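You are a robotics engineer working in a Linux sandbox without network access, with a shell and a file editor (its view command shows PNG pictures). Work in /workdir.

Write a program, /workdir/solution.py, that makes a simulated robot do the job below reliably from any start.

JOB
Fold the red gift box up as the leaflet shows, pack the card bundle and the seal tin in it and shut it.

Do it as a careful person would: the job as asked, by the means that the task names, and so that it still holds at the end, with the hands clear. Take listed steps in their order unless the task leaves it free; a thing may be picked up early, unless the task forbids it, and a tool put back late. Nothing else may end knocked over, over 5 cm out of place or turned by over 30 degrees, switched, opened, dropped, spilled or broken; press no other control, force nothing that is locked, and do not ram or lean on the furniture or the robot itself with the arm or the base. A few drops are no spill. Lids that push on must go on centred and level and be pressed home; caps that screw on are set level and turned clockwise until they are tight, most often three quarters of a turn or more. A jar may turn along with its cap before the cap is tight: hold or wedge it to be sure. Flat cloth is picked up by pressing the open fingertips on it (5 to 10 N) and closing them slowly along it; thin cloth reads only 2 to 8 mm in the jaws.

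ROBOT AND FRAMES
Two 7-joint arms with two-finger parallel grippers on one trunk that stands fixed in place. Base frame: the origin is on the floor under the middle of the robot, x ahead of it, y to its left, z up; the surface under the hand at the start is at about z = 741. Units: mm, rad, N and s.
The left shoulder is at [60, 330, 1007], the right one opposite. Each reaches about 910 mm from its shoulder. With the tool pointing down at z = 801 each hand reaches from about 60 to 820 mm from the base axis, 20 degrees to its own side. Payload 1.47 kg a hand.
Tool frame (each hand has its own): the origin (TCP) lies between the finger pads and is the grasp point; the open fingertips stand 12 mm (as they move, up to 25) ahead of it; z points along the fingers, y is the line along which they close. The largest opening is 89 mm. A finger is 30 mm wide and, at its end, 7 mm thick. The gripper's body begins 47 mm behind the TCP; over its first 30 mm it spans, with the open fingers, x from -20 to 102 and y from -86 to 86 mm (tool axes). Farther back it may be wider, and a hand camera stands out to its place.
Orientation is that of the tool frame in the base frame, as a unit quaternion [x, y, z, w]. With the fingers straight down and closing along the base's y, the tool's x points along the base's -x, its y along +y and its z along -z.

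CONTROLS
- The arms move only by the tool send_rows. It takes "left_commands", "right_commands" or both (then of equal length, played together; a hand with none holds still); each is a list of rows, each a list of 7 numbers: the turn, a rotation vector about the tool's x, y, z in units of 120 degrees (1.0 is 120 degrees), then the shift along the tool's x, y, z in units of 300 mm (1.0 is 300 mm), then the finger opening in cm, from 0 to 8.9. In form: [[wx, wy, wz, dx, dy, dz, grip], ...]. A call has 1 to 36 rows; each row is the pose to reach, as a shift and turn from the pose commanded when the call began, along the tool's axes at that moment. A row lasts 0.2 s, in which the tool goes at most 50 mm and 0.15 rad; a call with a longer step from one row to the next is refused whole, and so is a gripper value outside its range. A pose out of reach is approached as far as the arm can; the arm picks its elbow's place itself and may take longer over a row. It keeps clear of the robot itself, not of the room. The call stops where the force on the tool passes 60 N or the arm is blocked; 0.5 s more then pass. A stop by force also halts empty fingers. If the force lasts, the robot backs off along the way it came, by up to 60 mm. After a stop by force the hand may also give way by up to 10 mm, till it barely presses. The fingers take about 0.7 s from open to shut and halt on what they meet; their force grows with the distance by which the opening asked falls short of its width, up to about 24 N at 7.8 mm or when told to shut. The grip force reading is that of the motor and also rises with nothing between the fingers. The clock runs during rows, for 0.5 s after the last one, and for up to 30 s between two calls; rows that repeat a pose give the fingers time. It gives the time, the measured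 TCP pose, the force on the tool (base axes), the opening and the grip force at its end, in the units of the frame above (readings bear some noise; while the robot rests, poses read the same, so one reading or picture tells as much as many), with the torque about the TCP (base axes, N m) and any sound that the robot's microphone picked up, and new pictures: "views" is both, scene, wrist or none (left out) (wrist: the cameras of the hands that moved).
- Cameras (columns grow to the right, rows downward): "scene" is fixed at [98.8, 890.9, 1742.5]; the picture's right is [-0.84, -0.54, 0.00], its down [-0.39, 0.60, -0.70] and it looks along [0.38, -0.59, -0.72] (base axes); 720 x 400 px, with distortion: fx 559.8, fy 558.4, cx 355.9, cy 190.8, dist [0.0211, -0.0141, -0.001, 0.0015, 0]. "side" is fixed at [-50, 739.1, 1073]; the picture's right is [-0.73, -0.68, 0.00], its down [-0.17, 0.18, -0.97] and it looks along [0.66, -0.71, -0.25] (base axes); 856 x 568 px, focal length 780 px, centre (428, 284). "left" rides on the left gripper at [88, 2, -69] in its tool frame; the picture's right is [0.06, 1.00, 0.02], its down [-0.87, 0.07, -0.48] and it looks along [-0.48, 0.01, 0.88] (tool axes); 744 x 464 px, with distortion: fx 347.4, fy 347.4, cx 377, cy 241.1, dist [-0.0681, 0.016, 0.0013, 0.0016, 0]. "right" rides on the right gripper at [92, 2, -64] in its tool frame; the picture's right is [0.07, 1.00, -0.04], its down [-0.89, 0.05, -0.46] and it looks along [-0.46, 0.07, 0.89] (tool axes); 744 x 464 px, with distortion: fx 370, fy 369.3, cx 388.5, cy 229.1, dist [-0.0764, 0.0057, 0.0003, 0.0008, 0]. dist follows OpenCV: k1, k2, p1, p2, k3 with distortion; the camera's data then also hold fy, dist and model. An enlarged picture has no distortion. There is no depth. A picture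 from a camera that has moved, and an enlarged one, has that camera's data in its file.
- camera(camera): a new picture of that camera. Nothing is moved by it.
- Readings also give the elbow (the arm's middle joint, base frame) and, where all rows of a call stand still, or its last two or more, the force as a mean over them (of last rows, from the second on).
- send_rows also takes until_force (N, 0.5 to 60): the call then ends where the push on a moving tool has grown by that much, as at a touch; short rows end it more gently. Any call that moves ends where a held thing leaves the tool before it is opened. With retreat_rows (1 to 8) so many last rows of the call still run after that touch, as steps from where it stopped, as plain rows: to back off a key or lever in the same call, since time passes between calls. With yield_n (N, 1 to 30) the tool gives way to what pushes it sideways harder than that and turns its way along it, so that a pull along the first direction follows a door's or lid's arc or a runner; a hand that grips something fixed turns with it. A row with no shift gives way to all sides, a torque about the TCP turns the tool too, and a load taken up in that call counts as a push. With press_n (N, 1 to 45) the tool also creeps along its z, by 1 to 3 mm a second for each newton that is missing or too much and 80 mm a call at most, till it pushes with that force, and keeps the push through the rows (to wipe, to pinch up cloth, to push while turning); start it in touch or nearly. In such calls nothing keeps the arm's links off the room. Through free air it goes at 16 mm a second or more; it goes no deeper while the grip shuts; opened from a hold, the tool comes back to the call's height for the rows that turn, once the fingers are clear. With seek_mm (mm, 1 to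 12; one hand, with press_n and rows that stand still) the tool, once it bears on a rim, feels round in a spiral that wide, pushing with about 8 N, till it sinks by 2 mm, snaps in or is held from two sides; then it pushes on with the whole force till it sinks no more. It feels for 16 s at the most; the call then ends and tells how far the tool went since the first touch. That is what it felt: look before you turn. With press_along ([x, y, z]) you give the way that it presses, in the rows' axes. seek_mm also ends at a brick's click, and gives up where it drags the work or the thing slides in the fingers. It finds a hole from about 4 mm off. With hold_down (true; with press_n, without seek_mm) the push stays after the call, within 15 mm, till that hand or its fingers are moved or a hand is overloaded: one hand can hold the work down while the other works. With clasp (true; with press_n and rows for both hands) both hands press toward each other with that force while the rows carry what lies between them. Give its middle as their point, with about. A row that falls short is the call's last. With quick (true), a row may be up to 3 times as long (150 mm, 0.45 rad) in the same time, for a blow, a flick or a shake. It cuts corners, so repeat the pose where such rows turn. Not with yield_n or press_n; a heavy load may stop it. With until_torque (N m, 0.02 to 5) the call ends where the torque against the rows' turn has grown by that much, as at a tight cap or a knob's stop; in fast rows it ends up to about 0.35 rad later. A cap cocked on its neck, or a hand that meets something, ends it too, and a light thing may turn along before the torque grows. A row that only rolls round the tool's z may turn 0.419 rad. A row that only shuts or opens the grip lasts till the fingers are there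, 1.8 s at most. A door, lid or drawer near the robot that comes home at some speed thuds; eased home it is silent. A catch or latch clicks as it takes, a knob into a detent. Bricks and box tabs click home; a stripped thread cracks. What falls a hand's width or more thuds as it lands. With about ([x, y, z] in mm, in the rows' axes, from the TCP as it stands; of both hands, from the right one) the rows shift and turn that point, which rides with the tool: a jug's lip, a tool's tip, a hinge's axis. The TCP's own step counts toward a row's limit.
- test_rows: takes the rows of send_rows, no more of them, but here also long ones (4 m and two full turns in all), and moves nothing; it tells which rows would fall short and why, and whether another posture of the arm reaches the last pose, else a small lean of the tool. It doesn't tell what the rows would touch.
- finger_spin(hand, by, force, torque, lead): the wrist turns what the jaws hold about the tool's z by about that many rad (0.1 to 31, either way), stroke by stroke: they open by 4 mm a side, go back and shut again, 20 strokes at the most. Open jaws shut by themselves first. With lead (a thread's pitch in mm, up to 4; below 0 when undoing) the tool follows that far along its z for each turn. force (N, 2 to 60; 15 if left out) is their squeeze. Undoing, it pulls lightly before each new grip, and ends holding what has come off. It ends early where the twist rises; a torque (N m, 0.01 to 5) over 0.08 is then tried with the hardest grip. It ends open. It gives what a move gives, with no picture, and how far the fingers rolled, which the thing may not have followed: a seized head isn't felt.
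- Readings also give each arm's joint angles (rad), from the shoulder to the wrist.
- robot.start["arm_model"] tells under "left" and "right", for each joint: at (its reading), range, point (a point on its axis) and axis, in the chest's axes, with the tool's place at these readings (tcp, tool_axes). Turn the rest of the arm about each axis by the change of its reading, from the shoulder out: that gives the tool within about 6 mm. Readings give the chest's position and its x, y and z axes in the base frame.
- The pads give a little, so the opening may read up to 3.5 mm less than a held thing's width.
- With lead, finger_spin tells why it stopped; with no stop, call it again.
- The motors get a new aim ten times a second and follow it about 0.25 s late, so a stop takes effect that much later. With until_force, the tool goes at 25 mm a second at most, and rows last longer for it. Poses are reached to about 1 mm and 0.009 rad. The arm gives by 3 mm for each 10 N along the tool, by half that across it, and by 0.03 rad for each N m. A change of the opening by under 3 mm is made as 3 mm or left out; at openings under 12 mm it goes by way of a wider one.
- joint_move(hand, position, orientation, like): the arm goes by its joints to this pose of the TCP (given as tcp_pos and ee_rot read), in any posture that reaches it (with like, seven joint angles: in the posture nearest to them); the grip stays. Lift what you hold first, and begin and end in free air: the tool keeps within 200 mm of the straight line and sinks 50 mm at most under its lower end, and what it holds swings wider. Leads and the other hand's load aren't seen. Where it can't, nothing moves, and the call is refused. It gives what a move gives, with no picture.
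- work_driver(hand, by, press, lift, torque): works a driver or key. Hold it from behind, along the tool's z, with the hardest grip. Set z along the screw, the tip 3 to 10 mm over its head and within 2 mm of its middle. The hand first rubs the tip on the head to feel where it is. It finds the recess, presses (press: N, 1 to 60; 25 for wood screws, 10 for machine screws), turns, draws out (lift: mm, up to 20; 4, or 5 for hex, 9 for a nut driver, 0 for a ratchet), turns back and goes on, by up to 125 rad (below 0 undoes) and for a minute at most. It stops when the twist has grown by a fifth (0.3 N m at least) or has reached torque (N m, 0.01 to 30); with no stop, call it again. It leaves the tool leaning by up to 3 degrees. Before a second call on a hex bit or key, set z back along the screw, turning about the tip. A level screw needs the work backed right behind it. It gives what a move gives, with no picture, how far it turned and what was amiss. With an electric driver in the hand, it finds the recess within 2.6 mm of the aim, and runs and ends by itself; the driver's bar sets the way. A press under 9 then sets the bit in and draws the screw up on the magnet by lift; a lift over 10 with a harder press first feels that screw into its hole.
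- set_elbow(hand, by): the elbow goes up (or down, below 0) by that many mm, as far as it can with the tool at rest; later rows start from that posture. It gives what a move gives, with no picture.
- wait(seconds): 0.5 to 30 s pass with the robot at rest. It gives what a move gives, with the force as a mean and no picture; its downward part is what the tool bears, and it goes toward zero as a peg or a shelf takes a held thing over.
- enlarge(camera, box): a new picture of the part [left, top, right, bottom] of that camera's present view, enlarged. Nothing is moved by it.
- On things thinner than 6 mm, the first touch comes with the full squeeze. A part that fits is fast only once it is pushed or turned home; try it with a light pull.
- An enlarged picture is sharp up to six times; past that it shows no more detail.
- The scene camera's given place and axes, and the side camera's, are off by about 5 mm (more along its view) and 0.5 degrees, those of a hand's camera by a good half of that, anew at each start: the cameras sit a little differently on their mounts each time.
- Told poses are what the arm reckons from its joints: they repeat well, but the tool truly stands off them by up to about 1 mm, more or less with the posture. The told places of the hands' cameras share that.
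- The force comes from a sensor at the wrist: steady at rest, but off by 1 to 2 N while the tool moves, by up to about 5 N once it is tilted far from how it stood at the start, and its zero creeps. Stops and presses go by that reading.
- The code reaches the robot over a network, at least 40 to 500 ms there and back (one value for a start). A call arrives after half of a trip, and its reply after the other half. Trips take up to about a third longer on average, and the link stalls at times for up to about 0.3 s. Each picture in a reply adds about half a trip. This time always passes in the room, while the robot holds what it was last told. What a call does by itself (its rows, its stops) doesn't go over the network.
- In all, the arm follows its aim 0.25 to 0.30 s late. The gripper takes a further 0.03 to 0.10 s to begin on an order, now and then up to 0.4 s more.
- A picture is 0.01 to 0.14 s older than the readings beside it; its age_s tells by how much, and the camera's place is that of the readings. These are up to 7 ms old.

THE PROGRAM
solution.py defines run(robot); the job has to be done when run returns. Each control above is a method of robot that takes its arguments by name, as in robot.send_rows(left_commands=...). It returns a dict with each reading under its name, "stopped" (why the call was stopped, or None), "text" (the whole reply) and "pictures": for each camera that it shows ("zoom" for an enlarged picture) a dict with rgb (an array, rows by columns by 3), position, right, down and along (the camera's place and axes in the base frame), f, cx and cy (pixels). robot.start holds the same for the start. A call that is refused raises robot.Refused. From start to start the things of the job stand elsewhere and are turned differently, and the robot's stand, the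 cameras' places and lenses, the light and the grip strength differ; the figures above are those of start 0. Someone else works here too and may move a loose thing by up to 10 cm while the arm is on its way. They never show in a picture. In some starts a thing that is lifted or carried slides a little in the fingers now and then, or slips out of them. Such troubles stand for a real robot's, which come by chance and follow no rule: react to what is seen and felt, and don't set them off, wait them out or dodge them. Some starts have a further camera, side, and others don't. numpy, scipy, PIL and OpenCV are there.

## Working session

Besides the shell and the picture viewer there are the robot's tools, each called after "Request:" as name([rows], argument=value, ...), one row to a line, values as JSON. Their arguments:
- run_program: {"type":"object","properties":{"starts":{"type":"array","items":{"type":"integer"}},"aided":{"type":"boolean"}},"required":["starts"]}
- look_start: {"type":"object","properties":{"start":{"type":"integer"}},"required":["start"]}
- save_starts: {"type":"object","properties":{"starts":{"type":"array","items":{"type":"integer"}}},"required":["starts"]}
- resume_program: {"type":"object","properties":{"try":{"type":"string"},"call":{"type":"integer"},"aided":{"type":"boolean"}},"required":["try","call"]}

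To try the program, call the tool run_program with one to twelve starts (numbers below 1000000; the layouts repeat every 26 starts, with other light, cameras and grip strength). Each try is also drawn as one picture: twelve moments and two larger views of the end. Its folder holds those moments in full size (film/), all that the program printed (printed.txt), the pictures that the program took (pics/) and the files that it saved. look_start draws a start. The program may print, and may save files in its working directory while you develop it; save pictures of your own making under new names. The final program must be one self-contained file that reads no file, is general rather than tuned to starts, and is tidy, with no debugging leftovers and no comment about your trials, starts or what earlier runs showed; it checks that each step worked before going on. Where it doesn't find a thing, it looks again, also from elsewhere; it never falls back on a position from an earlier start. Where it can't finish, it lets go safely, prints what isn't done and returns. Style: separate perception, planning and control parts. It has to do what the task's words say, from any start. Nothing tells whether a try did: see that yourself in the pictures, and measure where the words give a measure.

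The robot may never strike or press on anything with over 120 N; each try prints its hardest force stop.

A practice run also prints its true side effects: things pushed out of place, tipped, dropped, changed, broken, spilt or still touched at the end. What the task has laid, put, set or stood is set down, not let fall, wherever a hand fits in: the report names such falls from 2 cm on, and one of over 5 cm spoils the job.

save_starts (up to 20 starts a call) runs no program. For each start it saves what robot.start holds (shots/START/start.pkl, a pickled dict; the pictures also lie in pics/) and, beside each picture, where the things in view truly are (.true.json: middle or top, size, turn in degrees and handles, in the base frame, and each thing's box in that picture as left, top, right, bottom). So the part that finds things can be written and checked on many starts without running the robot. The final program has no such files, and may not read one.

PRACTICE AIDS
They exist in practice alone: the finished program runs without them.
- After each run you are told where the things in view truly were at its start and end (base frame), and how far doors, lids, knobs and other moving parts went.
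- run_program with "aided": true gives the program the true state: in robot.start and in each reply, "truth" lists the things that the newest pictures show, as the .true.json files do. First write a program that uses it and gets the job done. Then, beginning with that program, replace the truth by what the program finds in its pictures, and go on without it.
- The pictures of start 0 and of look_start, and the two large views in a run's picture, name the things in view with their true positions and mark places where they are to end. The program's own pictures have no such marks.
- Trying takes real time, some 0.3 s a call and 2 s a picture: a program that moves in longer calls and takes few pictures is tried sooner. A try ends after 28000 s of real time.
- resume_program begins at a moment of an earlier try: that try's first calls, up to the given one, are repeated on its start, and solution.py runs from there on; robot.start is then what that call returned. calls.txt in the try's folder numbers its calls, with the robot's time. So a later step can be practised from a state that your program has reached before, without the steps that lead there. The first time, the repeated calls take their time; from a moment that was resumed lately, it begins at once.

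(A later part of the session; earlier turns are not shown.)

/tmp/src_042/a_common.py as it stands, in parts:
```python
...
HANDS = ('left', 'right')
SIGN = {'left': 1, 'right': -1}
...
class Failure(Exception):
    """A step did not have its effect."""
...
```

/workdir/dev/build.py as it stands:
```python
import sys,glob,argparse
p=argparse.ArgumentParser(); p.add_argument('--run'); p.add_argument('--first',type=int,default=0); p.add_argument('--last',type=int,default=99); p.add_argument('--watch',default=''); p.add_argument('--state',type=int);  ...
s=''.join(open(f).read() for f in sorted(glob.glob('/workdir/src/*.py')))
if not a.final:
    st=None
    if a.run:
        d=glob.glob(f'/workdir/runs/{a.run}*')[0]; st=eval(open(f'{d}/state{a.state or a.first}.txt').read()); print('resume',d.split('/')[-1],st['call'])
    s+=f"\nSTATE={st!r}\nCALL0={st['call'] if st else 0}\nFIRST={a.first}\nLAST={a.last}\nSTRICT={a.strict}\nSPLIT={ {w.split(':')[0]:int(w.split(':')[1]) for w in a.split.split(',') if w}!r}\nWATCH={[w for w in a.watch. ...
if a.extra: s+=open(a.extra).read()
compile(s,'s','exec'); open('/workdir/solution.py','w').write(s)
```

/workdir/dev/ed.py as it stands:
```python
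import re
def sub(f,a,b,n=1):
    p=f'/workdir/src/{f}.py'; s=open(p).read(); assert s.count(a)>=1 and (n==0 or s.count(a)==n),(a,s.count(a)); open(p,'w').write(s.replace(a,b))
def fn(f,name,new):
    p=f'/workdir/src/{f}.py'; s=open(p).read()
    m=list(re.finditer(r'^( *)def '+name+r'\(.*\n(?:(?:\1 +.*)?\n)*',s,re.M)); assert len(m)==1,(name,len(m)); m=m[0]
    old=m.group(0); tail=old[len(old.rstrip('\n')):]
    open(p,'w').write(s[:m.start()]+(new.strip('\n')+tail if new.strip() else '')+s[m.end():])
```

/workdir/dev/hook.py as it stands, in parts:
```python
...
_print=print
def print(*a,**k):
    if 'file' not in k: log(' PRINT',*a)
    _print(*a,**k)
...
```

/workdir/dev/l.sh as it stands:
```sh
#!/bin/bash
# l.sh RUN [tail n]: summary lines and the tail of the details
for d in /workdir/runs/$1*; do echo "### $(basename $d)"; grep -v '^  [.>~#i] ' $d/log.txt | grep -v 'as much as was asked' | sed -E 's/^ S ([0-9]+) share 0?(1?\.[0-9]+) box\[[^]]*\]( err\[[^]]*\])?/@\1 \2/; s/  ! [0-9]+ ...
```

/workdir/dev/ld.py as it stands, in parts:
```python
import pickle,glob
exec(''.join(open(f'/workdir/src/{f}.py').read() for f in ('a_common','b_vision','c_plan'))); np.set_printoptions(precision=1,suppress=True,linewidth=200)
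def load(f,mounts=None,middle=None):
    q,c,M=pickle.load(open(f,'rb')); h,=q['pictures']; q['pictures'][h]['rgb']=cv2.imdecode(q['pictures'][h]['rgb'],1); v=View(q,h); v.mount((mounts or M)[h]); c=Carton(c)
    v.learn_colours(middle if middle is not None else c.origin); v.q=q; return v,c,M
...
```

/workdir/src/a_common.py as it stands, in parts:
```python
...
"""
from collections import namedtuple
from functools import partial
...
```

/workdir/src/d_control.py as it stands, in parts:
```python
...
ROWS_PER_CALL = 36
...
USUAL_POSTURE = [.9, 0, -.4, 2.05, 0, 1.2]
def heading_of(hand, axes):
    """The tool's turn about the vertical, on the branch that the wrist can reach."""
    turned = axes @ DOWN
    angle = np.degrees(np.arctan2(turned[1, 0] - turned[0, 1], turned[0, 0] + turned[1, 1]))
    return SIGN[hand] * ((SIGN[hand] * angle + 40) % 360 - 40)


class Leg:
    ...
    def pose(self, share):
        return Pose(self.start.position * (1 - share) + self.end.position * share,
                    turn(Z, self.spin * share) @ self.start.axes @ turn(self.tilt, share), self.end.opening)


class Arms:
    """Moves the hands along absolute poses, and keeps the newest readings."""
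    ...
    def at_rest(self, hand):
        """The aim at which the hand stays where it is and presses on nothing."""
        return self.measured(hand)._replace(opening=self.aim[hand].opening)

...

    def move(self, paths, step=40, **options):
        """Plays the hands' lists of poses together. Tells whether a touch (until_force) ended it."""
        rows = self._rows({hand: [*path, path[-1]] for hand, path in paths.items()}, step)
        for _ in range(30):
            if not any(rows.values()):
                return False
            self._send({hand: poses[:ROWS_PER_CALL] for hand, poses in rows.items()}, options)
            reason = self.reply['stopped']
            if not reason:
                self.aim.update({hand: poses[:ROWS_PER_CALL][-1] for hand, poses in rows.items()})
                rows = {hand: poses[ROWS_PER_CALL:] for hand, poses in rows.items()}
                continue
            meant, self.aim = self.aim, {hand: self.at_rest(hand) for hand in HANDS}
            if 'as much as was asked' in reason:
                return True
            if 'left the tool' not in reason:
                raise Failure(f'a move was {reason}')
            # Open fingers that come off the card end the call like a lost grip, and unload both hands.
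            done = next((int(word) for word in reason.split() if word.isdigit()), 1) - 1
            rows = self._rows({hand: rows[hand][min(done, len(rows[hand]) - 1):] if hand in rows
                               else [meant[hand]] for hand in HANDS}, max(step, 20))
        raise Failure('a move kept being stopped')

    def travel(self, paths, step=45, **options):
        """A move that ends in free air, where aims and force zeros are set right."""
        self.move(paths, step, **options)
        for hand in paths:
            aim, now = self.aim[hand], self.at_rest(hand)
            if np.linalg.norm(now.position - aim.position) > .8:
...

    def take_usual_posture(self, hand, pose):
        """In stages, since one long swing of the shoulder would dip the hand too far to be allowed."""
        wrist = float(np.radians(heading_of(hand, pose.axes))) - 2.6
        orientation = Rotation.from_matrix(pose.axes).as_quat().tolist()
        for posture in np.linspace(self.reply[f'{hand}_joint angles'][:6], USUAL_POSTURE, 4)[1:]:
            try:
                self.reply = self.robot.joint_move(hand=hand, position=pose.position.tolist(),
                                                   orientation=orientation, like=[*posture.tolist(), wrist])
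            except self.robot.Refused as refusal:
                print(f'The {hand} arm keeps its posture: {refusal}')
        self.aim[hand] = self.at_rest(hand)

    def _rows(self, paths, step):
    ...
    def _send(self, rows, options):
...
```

```bash
cd /workdir && dev/l.sh 048 26; cat > dev/j.py <<'E'
import pickle,sys,glob,numpy as np
np.set_printoptions(precision=2,suppress=True,linewidth=200)
D=pickle.load(open(glob.glob(f'/workdir/runs/{sys.argv[1]}*/data.pkl')[0],'rb')); h=sys.argv[2]
for tag,aim,r in D:
    if any(tag.startswith(t) for t in sys.argv[3].split(',')):
        print(tag.ljust(18),int(r['clock']),np.array(r[h+'_tcp_pos']).astype(int),np.array(r[h+'_joint angles']),np.array(r[h+'_elbow']).astype(int))
E
python dev/j.py 048 right mend,raise_back+15; ls runs/048*/*.jpg
```

```text
### 048_start11
 | 6: 
  ! 104 right hand out of reach, approached as far as the arm can: row 3 (row 3: joint 6 at its end (1 is at the shoulder); short by 15.0 mm and 0.0 r
cc 
  ! 122 right hand out of reach, approached as far as the arm can: row 9 (row 9: joint 6 at its end (1 is at the shoulder); short by 33.0 mm and 0.017
@124 .82 wt=95(90) iw=84(90) ls=90(89) lbe=-11(0) rs=90(88) rfe=90(78) rbe=-10(0)  | 7: 
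  ! 137 right hand out of reach, approached as far as the arm can: row 10 (row 10: joint 6 at its end (1 is at the shoulder); short by 30.0 mm and 0.0
@139 .91 lbe=91(85)  | 8: 
  ! 152 right hand out of reach, approached as far as the arm can: row 9 (row 9: joint 6 at its end (1 is at the shoulder); short by 17.0 mm and 0.0 r
@154 .95 lfe=90(75) rbe=90(85)  | 9: 
  ! 160 right hand out of reach, approached as far as the arm can: row 2 (row 2: joint 6 at its end (1 is at the shoulder); short by 9.0 mm and 0.017 
 PRINT The back wall: the front wall is not between the fingers
@168 .99 lfe=90(81) 
 RETRY the back wall
  ! 175 right hand out of reach, approached as far as the arm can: row 4 (row 4: joint 6 at its end (1 is at the shoulder); short by 14.0 mm and 0.0 r
  ! 179 right hand out of reach, approached as far as the arm can: row 14 (row 14: joint 3, 7 at its end (1 is at the shoulder); short by 11.0 mm and 
  ! 181 right hand out of reach, approached as far as the arm can: row 1 (row 1: joint 3, 7 at its end (1 is at the shoulder); short by 24.0 mm and 0.
  ! 183 right hand out of reach, approached as far as the arm can: row 8 (row 8: joint 1, 7 at its end (1 is at the shoulder); short by 21.0 mm and 0.
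  ! 185 right hand out of reach, approached as far as the arm can: row 16 (row 16: the arm is stretched; short by 17.0 mm and 0.07 rad)
@187 .96 wt=92(90) iw=87(90) 
 RETRY the back wall
  ! 194 right hand out of reach, approached as far as the arm can: row 1 (row 1: joint 6 at its end (1 is at the shoulder); short by 25.0 mm and 0.07 
  ! 198 right hand out of reach, approached as far as the arm can: row 11 (row 11: joint 3, 7 at its end (1 is at the shoulder); short by 4.0 mm and 0
  ! 200 right hand out of reach, approached as far as the arm can: row 1 (row 1: joint 3, 7 at its end (1 is at the shoulder); short by 17.0 mm and 0.
  ! 202 right hand out of reach, approached as far as the arm can: row 8 (row 8: joint 1, 7 at its end (1 is at the shoulder); short by 21.0 mm and 0.
  ! 204 right hand out of reach, approached as far as the arm can: row 15 (row 15: joint 6 at its end (1 is at the shoulder); short by 11.0 mm and 0.0
@206 .92 
 RETRY the back wall
 EXC RuntimeError('retry')
END False the back wall t 440.5 real 280
  # 174 box[417.1  -5.6  -5.5] err[0.1 0.4 0.5]
  ! 175 right hand out of reach, approached as far as the arm can: row 4 (row 4: joint 6 at its end (1 is at the shoulder); short by 14.0 mm and 0.0 r
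  > 177 pinch_tray+5 l[-62.8   1.3  13.8] F[ 0.3 -0.1  0.4] w10
  > 178 raise_back+8 l[-62.6   0.9  71.9] F[ 0.   0.  -0.1] w10
  ! 179 right hand out of reach, approached as far as the arm can: row 14 (row 14: joint 3, 7 at its end (1 is at the shoulder); short by 11.0 mm and 
  > 180 raise_back+13 l[-62.2   0.7  13.7] F[-0.1 -0.1  3. ] w10
  ! 181 right hand out of reach, approached as far as the arm can: row 1 (row 1: joint 3, 7 at its end (1 is at the shoulder); short by 24.0 mm and 0.
  > 181 raise_back+15 r[ 124.  -123.7  124.4] F[0.2 0.  0.1] w0
  ! 183 right hand out of reach, approached as far as the arm can: row 8 (row 8: joint 1, 7 at its end (1 is at the shoulder); short by 21.0 mm and 0.
  > 183 raise_back+15 r[ 215.8 -180.4   81.3] F[0.  0.1 0.2] w0
  > 184 release_tray+2 l[-62.5   1.1 100.4] F[0.  0.  0.6] w30
  ! 185 right hand out of reach, approached as far as the arm can: row 16 (row 16: the arm is stretched; short by 17.0 mm and 0.07 rad)
  # 193 box[434.7   0.1  -0.3] err[-0.3  0.1 -0.3]
  ! 194 right hand out of reach, approached as far as the arm can: row 1 (row 1: joint 6 at its end (1 is at the shoulder); short by 25.0 mm and 0.07 
  > 196 pinch_tray+5 l[-62.   -1.5  14.2] F[0.1 0.  0.3] w10
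  > 197 raise_back+8 l[-62.3  -0.3  71.4] F[ 0.2 -0.2 -0.1] w10
  ! 198 right hand out of reach, approached as far as the arm can: row 11 (row 11: joint 3, 7 at its end (1 is at the shoulder); short by 4.0 mm and 0
  > 199 raise_back+13 l[-61.8  -1.5  13.8] F[-0.3  0.   3.6] w10
  ! 200 right hand out of reach, approached as far as the arm can: row 1 (row 1: joint 3, 7 at its end (1 is at the shoulder); short by 17.0 mm and 0.
  > 200 raise_back+15 r[ 143.5 -133.5  109.2] F[-0.6 -0.2  0.1] w0
  ! 202 right hand out of reach, approached as far as the arm can: row 8 (row 8: joint 1, 7 at its end (1 is at the shoulder); short by 21.0 mm and 0.
  > 202 raise_back+15 r[ 234.4 -195.6   72.7] F[-0.6  0.1 -0.1] w0
  > 203 release_tray+2 l[-63.   -0.2 100.4] F[0.1 0.3 0.4] w30
  ! 204 right hand out of reach, approached as far as the arm can: row 15 (row 15: joint 6 at its end (1 is at the shoulder); short by 11.0 mm and 0.0
  # 212 box[435.7  -0.   -0.4] err[ 0.7  1.  -0.4]
  # 213 box[435.7  -0.   -0.4] err[ 0.7  1.  -0.4]
mend_postures+5    223 [ 439 -168 1012] [ 2.36  0.46 -2.13  2.13  0.4   1.3   1.62] [  16 -224 1282]
mend_postures+7    234 [531 -98 991] [-2.48 -0.95  2.4   0.67 -2.56 -1.66 -1.36] [ 288 -197 1145]
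mend_postures+5    288 [ 440 -170  992] [-2.14 -0.38  2.3   1.61 -2.82 -1.27 -1.38] [ 168 -231 1266]
mend_postures+7    294 [542 -78 962] [-2.48 -1.07  2.27  0.58 -2.38 -1.66 -1.26] [ 300 -193 1119]
mend_postures+5    317 [ 440 -170  991] [-2.18 -0.37  2.35  1.61 -2.84 -1.26 -1.36] [ 169 -237 1267]
mend_postures+7    322 [545 -80 962] [-2.51 -1.07  2.34  0.54 -2.42 -1.65 -1.23] [ 303 -200 1116]
mend_postures+5    345 [ 440 -170  971] [-2.1  -0.41  2.25  1.65 -2.79 -1.23 -1.41] [ 170 -223 1262]
mend_postures+7    351 [551 -82 941] [-2.5  -1.13  2.21  0.54 -2.31 -1.66 -1.26] [ 308 -197 1105]
mend_postures+5    364 [ 439 -170 1012] [-2.05 -0.43  2.15  1.55 -2.77 -1.35 -1.41] [ 167 -217 1261]
mend_postures+7    369 [388 -67 981] [-1.61 -0.7   1.75  1.63 -2.43 -1.41 -1.42] [ 118 -135 1223]
raise_back+15      385 [ 553 -134  878] [-2.96 -0.52  3.04  1.7  -2.4  -0.77 -3.06] [ 248 -300 1236]
raise_back+15      389 [ 645 -191  835] [-3.06 -0.91  2.98  1.17 -2.4  -0.96 -3.07] [ 323 -315 1146]
mend_postures+5    400 [ 439 -171  934] [-1.71 -0.62  1.84  1.78 -2.7  -1.1  -1.61] [ 135 -156 1235]
mend_postures+7    405 [ 594 -130  904] [-2.45 -1.28  1.75  0.58 -2.08 -1.6  -1.55] [ 311 -188 1081]
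raise_back+15      420 [ 571 -143  863] [-2.97 -0.52  3.06  1.72 -2.4  -0.67 -3.07] [ 249 -302 1233]
raise_back+15      424 [ 662 -205  826] [-3.06 -0.91  2.97  1.18 -2.4  -0.88 -3.06] [ 321 -317 1147]
mend_postures+5    434 [ 439 -170  921] [-1.59 -0.71  1.75  1.84 -2.66 -1.03 -1.59] [ 115 -133 1223]
mend_postures+7    440 [ 624 -162  892] [-2.48 -1.31  1.7   0.59 -2.07 -1.52 -1.58] [ 316 -195 1075]
runs/048_start11/v164_failure.jpg
runs/048_start11/v174_retry.jpg
runs/048_start11/v193_retry.jpg
runs/048_start11/v212_retry.jpg
runs/048_start11/v213_end.jpg
```

```bash
cd /workdir && sed -n 98,106p runs/048_start11/calls.txt | cut -c1-300; grep -l joint_move runs/*/calls.txt; head -5 runs/048_start11/calls.txt | cut -c1-300; grep -A3 'pinch_tray+5' runs/048_start11/log.txt | head -4 | cut -c1-150;  grep -A1 'pinch_tray+5' runs/047_start11/log.txt | head -6 | cut -c1-150
```

```text
98 221.2 s camera
99 221.6 s camera
100 223.6 s send_rows
101 230.8 s joint_move
102 231.8 s joint_move
103 232.9 s joint_move
104 234.4 s send_rows
105 236.4 s send_rows
106 236.6 s camera
runs/030_start55/calls.txt
runs/046_start1/calls.txt
runs/047_start11/calls.txt
runs/047_start32/calls.txt
runs/047_start4/calls.txt
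runs/047_start5/calls.txt
runs/047_start9/calls.txt
runs/048_start11/calls.txt
1 1.5 s send_rows
2 3.0 s send_rows
3 3.3 s camera
4 3.7 s camera
5 7.3 s send_rows
  > 162 pinch_tray+5 l[-61.6  -0.8  18.1] F[-0.1  0.7  7.9] w32
  # 164 box[424.2   2.2  -5.1] err[-4.8 10.2 -0.1] fw=89
 PRINT The back wall: the front wall is not between the fingers
  > 165 let_go+10 l[-62.   -0.7  20.4] F[0.1 0.6 3.1] w45
  > 146 pinch_tray+5 l[-58.   -7.2  32.3] F[-6.9  1.  37.5] w23
  # 148 box[425.1   3.7  -4.6] err[ 4.1 15.7 -0.6] fw=91 lfe=91 rfe=91
--
  > 156 pinch_tray+5 l[-61.7   1.3  13.6] F[-0.1 -0.3  0.4] w10
  > 157 raise_back+8 l[-62.2   1.4  71.5] F[-0.1 -0.2 -0.7] w10
--
```

View /workdir/runs/048_start11/v164_failure.jpg

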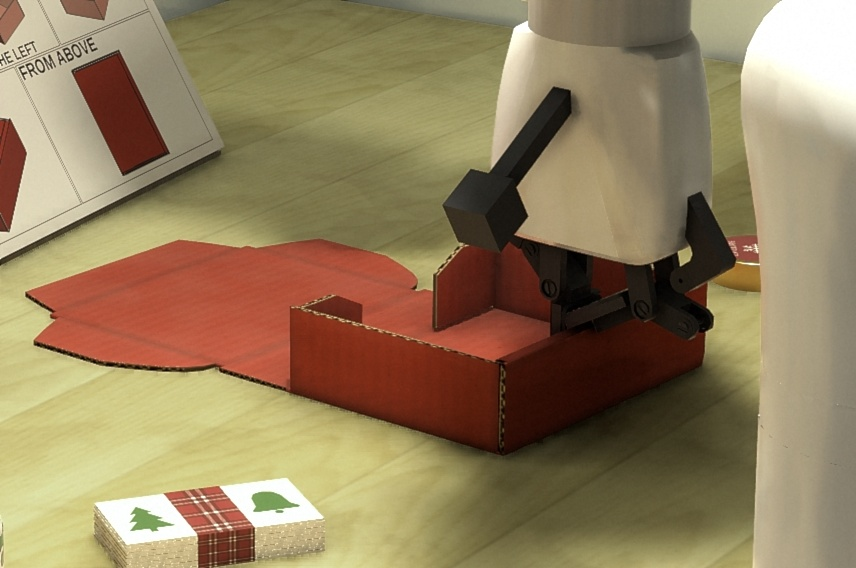

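```bash
cd /workdir && awk '/^ S 154/,/let_go/' runs/048_start11/log.txt | cut -c1-170; echo; awk '/^ S 13[0-9]/,/# 148/' runs/047_start11/log.txt | tail -8 | cut -c1-170; sed -n 155,163p runs/048_start11/calls.txt; python dev/j.py 048 left pinch | head -3
```

```text
 S 154 share 0.95 box[424.2   2.2  -5.1] err[ 0.2  0.2 -0.1] lfe=90(75) rbe=90(85)
== 9 the back wall call 154 t 342.7 real 155
  . 155 mend_postures+5 r[  31.6 -170.   213.9] F[-0.1 -0.2 -0.3] w0
  . 159 mend_postures+7 r[133.9 -72.2 184.5] F[-0.2 -0.1 -0.1] w0
  ! 160 right hand out of reach, approached as far as the arm can: row 2 (row 2: joint 6 at its end (1 is at the shoulder); short by 9.0 mm and 0.017 rad)
  . 160 pinch_tray+2 l[ 50.2  40.2 194.5] F[0. 0. 0.] w30 r[133.2 -73.6 192.1] F[0.3 0.1 0.3] w0
  > 162 pinch_tray+5 l[-61.6  -0.8  18.1] F[-0.1  0.7  7.9] w32
  # 164 box[424.2   2.2  -5.1] err[-4.8 10.2 -0.1] fw=89
 PRINT The back wall: the front wall is not between the fingers
  > 165 let_go+10 l[-62.   -0.7  20.4] F[0.1 0.6 3.1] w45

  ! 141 right hand out of reach, approached as far as the arm can: row 9 (row 9: joint 6 at its end (1 is at the shoulder); short by 21.0 mm and 0.017 rad)
  . 141 survey+4 l[123.6  68.9 197.9] F[-0.4  0.  -0.3] w0 r[134.2 -72.2 181. ] F[ 0.   0.1 -0.1] w0
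 S 143 share 0.99 box[425.1   3.7  -4.6] err[0.1 0.7 0.4] rbe=91(85)
== 9 the back wall call 143 t 328.2 real 434
  ! 144 right hand out of reach, approached as far as the arm can: row 1 (row 1: joint 6 at its end (1 is at the shoulder); short by 3.0 mm and 0.017 rad)
  . 144 pinch_tray+2 l[ 86.7  52.8 196.5] F[ 0.2 -0.2  0.3] w30 r[133.8 -74.5 186.8] F[ 0.2 -0.1  0.1] w0
  > 146 pinch_tray+5 l[-58.   -7.2  32.3] F[-6.9  1.  37.5] w23
  # 148 box[425.1   3.7  -4.6] err[ 4.1 15.7 -0.6] fw=91 lfe=91 rfe=91
155 345.8 s send_rows
156 347.2 s joint_move
157 348.2 s joint_move
158 349.2 s joint_move
159 351.1 s send_rows
160 352.4 s send_rows
161 352.6 s camera
162 356.4 s send_rows
163 356.6 s camera
pinch_tray+2       352 [477  38 952] [0.45 0.13 0.16 1.93 0.   1.07 2.09] [ 137  282 1290]
pinch_tray+5       356 [362   7 775] [ 0.6   0.26  0.21  2.35 -0.11  0.53  2.38] [ 157  250 1277]
pinch_tray+2       371 [355   0 946] [ 0.58 -0.07  0.26  2.17  0.02  1.03  2.3 ] [  79  302 1303]
```

```bash
cd /workdir && for d in runs/03* runs/04[0-7]*; do case $d in *047_start11) continue;; esac; grep -A1 'out of reach' $d/log.txt 2>/dev/null| sed 's/hand out of reach, approached as far as the arm can//' | cut -c1-130 | sed "s|^|${d#runs/} |"; done | tail -24; cat > dev/x2.py <<'E'

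def run(robot):
    A=Arms(robot); h='right'
    def show(t): _print(t,A.reply[h+'_joint angles'],A.reply[h+'_elbow'])
    aim=A.aim[h]; near=aim._replace(position=np.array([440,-170,aim.position[2]+30]))
    Arms._send=_send; Arms.move=_move
    A.travel({h:[near]}); show('near')
    q=Rotation.from_matrix(near.axes).as_quat().tolist()
    for like in ([2.2,.35,-1.95,2.13,.33,1.3,1.7],[1.8,.2,-1.45,2.1,.2,1.25,1.8],[1.3,.05,-.9,2.05,.05,1.2,2],[.9,0,-.4,2.05,0,1.2,2.1]):
        try: A.reply=robot.joint_move(hand=h,position=near.position.tolist(),orientation=q,like=like); show('jm'); _print([l[:200] for l in A.reply['text'].split('\n') if not l.startswith(('left','right_','chest'))])
        except robot.Refused as e: _print(e)
        if A.reply[h+'_joint angles'][0]<0: break
E
python dev/build.py --run 047_start11 --first 6 --extra dev/x2.py; python dev/j.py 047_start4 left measure_blank,overview | head -3;  python dev/j.py 047_start4 right measure_blank,overview | head -3
```

```text
041_start2   ! 258 right : row 11 (row 11: the arm would meet the other arm; short by 8.0 mm and 0.122 rad)
041_start2   . 259 survey+6 l[ 63.4  26.4 132.3] F[-0.1  0.1 -0.2] w0 r[-107.5   -3.9  100. ] F[0.2 0.2 0.5] w0
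044_start3   ! 243 left : row 6 (row 6: the arm is stretched; short by 19.0 mm and 0.0 rad)
044_start3   . 243 shut+14 r[-80.6  -0.1  32.4] F[-0.3 -0.2 -0.1] w76 l[216.3  13.9 168.6] F[-0.1  0.1  0.2] w0
045_start1   ! 200 left : row 7 (row 7: joint 1 at its end (1 is at the shoulder); short by 9.0 mm and 0.105 rad)
045_start1   ! 200 stops so far: 1, the hardest at 74 N
045_start1 --
045_start1   ! 201 left : row 26 (row 26: joint 1 at its end (1 is at the shoulder); short by 4.0 mm and 0.017 rad)
045_start1   ! 201 stops so far: 1, the hardest at 74 N
047_start32   ! 267 left : row 7 (row 7: the arm is stretched; short by 6.0 mm and 0.0 rad)
047_start32   . 267 shut+14 r[-81.4  -0.2  25.2] F[0.3 0.2 0.3] w76 l[239.8   3.7 139.6] F[-0.2 -0.2  0.1] w0
047_start7   ! 19 left : row 9 (row 9: the arm is stretched; short by 39.0 mm and 0.052 rad)
047_start7   . 19 survey+4 l[102.6  94.  230. ] F[ 0.   0.1 -0.1] w0 r[150.2 -74.2 225.5] F[0.1 0.1 0.2] w0
resume 047_start11 99
measure_blank+3    1 [ 447  120 1033] [ 0.59 -0.13 -0.08  1.99 -0.01  1.28 -2.63] [  73  325 1304]
overview+1         4 [ 379  110 1033] [ 0.62 -0.3  -0.02  2.16 -0.01  1.28 -2.53] [  28  353 1302]
overview+1         9 [ 479  200 1032] [ 0.35 -0.13 -0.05  2.   -0.01  1.28 -1.26] [  73  328 1303]
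measure_blank+3    1 [ 470 -296 1032] [ 1.49 -0.66 -1.08  2.05 -0.58  1.46 -2.56] [  92 -493 1254]
overview+1         4 [ 379 -110 1033] [ 1.64 -0.51 -0.85  2.15 -0.38  1.36 -2.2 ] [ 107 -439 1279]
overview+1         9 [ 480 -200 1033] [ 1.29 -0.22 -0.9   1.99 -0.18  1.3  -1.12] [  91 -371 1299]
```

Request:
resume_program(try="047_start11", call=99)

```text
start 11: the program ran to its end; ended at 230 s after 5 calls; force stops 0; side effects: none; picture: runs/049_start11/film.png
truly, at the start (base frame, mm): red gift box middle [431.0, -42.0, 735.0], turned -79.0 degrees; card bundle middle [421.0, 241.0, 741.0], turned -126.0 degrees; red gift box inside top [433.0, -42.0, 736.0], turned -79.0 degrees; seal tin middle [400.0, -225.0, 741.0], turned -58.0 degrees; red gift box right front ear middle [361.0, -161.0, 735.0], turned to -0.0 degrees (shut 90.0, open 0.0); red gift box right side middle [451.0, -143.0, 735.0], turned to 0.0 degrees (shut 90.0, open 0.0); red gift box left side middle [411.0, 59.0, 735.0], turned to 0.0 degrees (shut 90.0, open 0.0); red gift box left back ear middle [497.0, 76.0, 735.0], turned to 0.0 degrees (shut 90.0, open 0.0); stamp cleaner bottle middle [416.0, 426.0, 845.0], turned -29.0 degrees; red gift box right back ear middle [537.0, -126.0, 735.0], turned to 0.0 degrees (shut 90.0, open 0.0); red gift box left front ear middle [321.0, 41.0, 735.0], turned to -0.0 degrees (shut 90.0, open 0.0); red gift box front wall middle [345.0, -59.0, 735.0], turned to -0.0 degrees (shut 90.0, open 0.0); red gift box left lid wing middle [583.0, 83.0, 735.0], turned to 0.0 degrees (shut 90.0, open 0.0); red gift box wall top middle [320.0, -64.0, 735.0], turned to -0.0 degrees (shut 90.0, open 0.0); red gift box inner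 wall middle [296.0, -69.0, 735.0], turned to 0.0 degrees (shut 90.0, open 0.0); red gift box back wall middle [518.0, -25.0, 735.0], turned to -0.0 degrees (shut 90.0, open 0.0)
truly, at the end (base frame, mm): red gift box middle [426.0, 4.0, 735.0], turned -95.0 degrees; card bundle middle [421.0, 241.0, 741.0], turned -126.0 degrees; red gift box inside top [428.0, 4.0, 736.0], turned -95.0 degrees; seal tin middle [400.0, -225.0, 741.0], turned -58.0 degrees; red gift box left back ear middle [520.0, 85.0, 756.0], turned to -10.9 degrees (shut 90.0, open 0.0); red gift box left lid wing middle [607.0, 82.0, 735.0], turned to 0.0 degrees (shut 90.0, open 0.0); red gift box lid middle [596.0, -10.0, 735.0], turned to -0.0 degrees (shut 90.0, open 0.0); red gift box left side middle [433.0, 88.0, 756.0], turned to 82.9 degrees (shut 90.0, open 0.0); red gift box back wall middle [514.0, -3.0, 735.0], turned to -0.0 degrees (shut 90.0, open 0.0); red gift box right side middle [419.0, -80.0, 756.0], turned to 82.4 degrees (shut 90.0, open 0.0); red gift box right back ear middle [505.0, -91.0, 756.0], turned to -10.1 degrees (shut 90.0, open 0.0); red gift box lid flap middle [674.0, -17.0, 735.0], turned to 0.0 degrees (shut 90.0, open 0.0); red gift box right front ear middle [358.0, -46.0, 760.0], turned to 87.7 degrees (shut 90.0, open 0.0); red gift box left front ear middle [367.0, 64.0, 760.0], turned to 87.9 degrees (shut 90.0, open 0.0); red gift box right lid wing middle [591.0, -103.0, 735.0], turned to 0.0 degrees (shut 90.0, open 0.0); red gift box inner wall middle [303.0, 14.0, 779.0], turned to 1.2 degrees (shut 90.0, open 0.0)
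truly, parts that move: red gift box right front ear turns from 90 (shut) to 0 (open) degrees: -0 at the start, -0 to 87.7 on the way, 87.7 at the end; red gift box right side turns from 90 (shut) to 0 (open) degrees: 0 at the start, 0 to 82.4 on the way, 82.4 at the end; red gift box left side turns from 90 (shut) to 0 (open) degrees: 0 at the start, 0 to 82.9 on the way, 82.9 at the end; red gift box left back ear turns from 90 (shut) to 0 (open) degrees: 0 at the start, -10.9 to 0 on the way, -10.9 at the end; red gift box right back ear turns from 90 (shut) to 0 (open) degrees: 0 at the start, -10.1 to 0 on the way, -10.1 at the end; red gift box left front ear turns from 90 (shut) to 0 (open) degrees: -0 at the start, -0 to 87.9 on the way, 87.9 at the end; red gift box front wall turns from 90 (shut) to 0 (open) degrees: -0 at the start, -0 to -0 on the way, -0 at the end; red gift box left lid wing turns from 90 (shut) to 0 (open) degrees: 0 at the start, 0 to 0 on the way, 0 at the end
near [2.36, 0.464, -2.136, 2.128, 0.403, 1.295, 1.62] [16.0, -224.0, 1282.0]
jm [2.295, 0.506, -2.098, 2.122, 0.447, 1.316, 1.58] [15.0, -210.7, 1276.0]
['clock: 224.7']
jm [2.224, 0.569, -2.061, 2.115, 0.508, 1.347, 1.529] [13.1, -193.0, 1266.9]
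['clock: 225.7']
jm [1.138, -0.284, -0.663, 2.138, -0.187, 1.232, 2.115] [71.9, -381.9, 1299.9]
['clock: 228.2']
jm [0.679, -0.227, -0.255, 2.143, -0.059, 1.216, 2.012] [56.1, -350.1, 1304.0]
['clock: 229.7']
```

```bash
cd /workdir && python - <<'E'
import pickle,numpy as np
np.set_printoptions(precision=1,suppress=True,linewidth=200)
D=pickle.load(open('runs/048_start11/data.pkl','rb'))
n=0
for i,(tag,aim,r) in enumerate(D):
    if 'out of reach' in r['text'] and tag[:5] in('pinch','raise'):
        if n==0: print([l for l in r['text'].split('\n') if not l.startswith(('left_','right_','chest'))], list(r))
        print(tag,r['stopped'],round(r['clock']-D[i-1][2]['clock'],1),{h:aim[h][0]-r[h+'_tcp_pos'] for h in aim}); n+=1
        if n>4: break
E
```

```text
['clock: 352.4', 'right hand out of reach, approached as far as the arm can: row 2 (row 2: joint 6 at its end (1 is at the shoulder); short by 9.0 mm and 0.017 rad)', "left joints allow a turn about the tool's z of: [5.236, -0.873]", "right joints allow a turn about the tool's z of: [4.363, -1.92]"] ['stopped', 'text', 'clock', 'left_tcp_pos', 'left_ee_rot', 'left_contact_force', 'left_moment', 'left_width', 'left_gripper_force', 'left_joint angles', 'left_elbow', 'right_tcp_pos', 'right_ee_rot', 'right_contact_force', 'right_moment', 'right_width', 'right_gripper_force', 'right_joint angles', 'right_elbow', 'right hand out of reach, approached as far as the arm can', "left joints allow a turn about the tool's z of", "right joints allow a turn about the tool's z of", 'chest position', 'chest axes']
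pinch_tray+2 None 1.3 {'left': array([-115.9,  -30.7, -135.8]), 'right': array([ 6.9, -0.6, 32.9])}
pinch_tray+2 None 2.2 {'left': array([  -0.1,    0.3, -130. ]), 'right': array([13.6, -1. , -0.4])}
raise_back+11 None 3.5 {'left': array([ 0.2, -0.7, -0.5]), 'right': array([  76.5,   19.8, -110.8])}
raise_back+15 None 1.0 {'left': array([-0.3, -0.9, -2.2]), 'right': array([-51.8,  17.9, -33. ])}
raise_back+15 None 4.5 {'left': array([-0.4, -0.8, -2. ]), 'right': array([-52.6,  44.4,  42.1])}
```

```bash
cd /workdir && python - <<'E'
import sys; sys.path.insert(0,'dev')
from ed import *
fn('d_control','take_usual_posture','''
    def take_usual_posture(self, hand, pose):
        wrist = np.radians(SIGN[hand] * heading_of(hand, pose.axes)) - 2.6
        try:
            self.reply = self.robot.joint_move(
                hand=hand, position=pose.position.tolist(), like=[*USUAL_POSTURE, float(wrist)],
                orientation=Rotation.from_matrix(pose.axes).as_quat().tolist())
        except self.robot.Refused as refusal:
            print(f'The {hand} arm keeps its posture: {refusal}')
        self.aim[hand] = self.at_rest(hand)
''')
fn('d_control','move','''
    def move(self, paths, step=40, **options):
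        """Plays the hands' lists of poses together. Tells whether a touch (until_force) ended it."""
        rows = self._rows({hand: [*path, path[-1]] for hand, path in paths.items()}, step)
        for _ in range(30):
            if not any(rows.values()):
                return False
            self._send({hand: poses[:ROWS_PER_CALL] for hand, poses in rows.items()}, options)
            reason, short = self.reply['stopped'], re.search(r'out of reach\\D*(\\d+)', self.reply['text'])
            if reason:
                meant, self.aim = self.aim, {hand: self.at_rest(hand) for hand in HANDS}
                if 'as much as was asked' in reason:
                    return True
                if 'left the tool' not in reason:
                    raise Failure(f'a move was {reason}')
                # Open fingers that come off the card end the call like a lost grip, and unload both hands.
                done = next((int(word) for word in reason.split() if word.isdigit()), 1) - 1
                rows = self._rows({hand: rows[hand][min(done, len(rows[hand]) - 1):] if hand in rows
                                   else [meant[hand]] for hand in HANDS}, max(step, 20))
            elif short:
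                # A row that falls short ends the call; the later rows may well be within reach.
                self.aim.update({hand: self.at_rest(hand) for hand in rows})
                rows = self._rows({hand: poses[int(short[1]):] for hand, poses in rows.items()}, step)
            else:
                self.aim.update({hand: poses[:ROWS_PER_CALL][-1] for hand, poses in rows.items()})
                rows = {hand: poses[ROWS_PER_CALL:] for hand, poses in rows.items()}
        raise Failure('a move kept being stopped')
''')
sub('a_common','from collections import','import re\nfrom collections import')
E
python dev/build.py --strict 3
```

```text
(no output)
```

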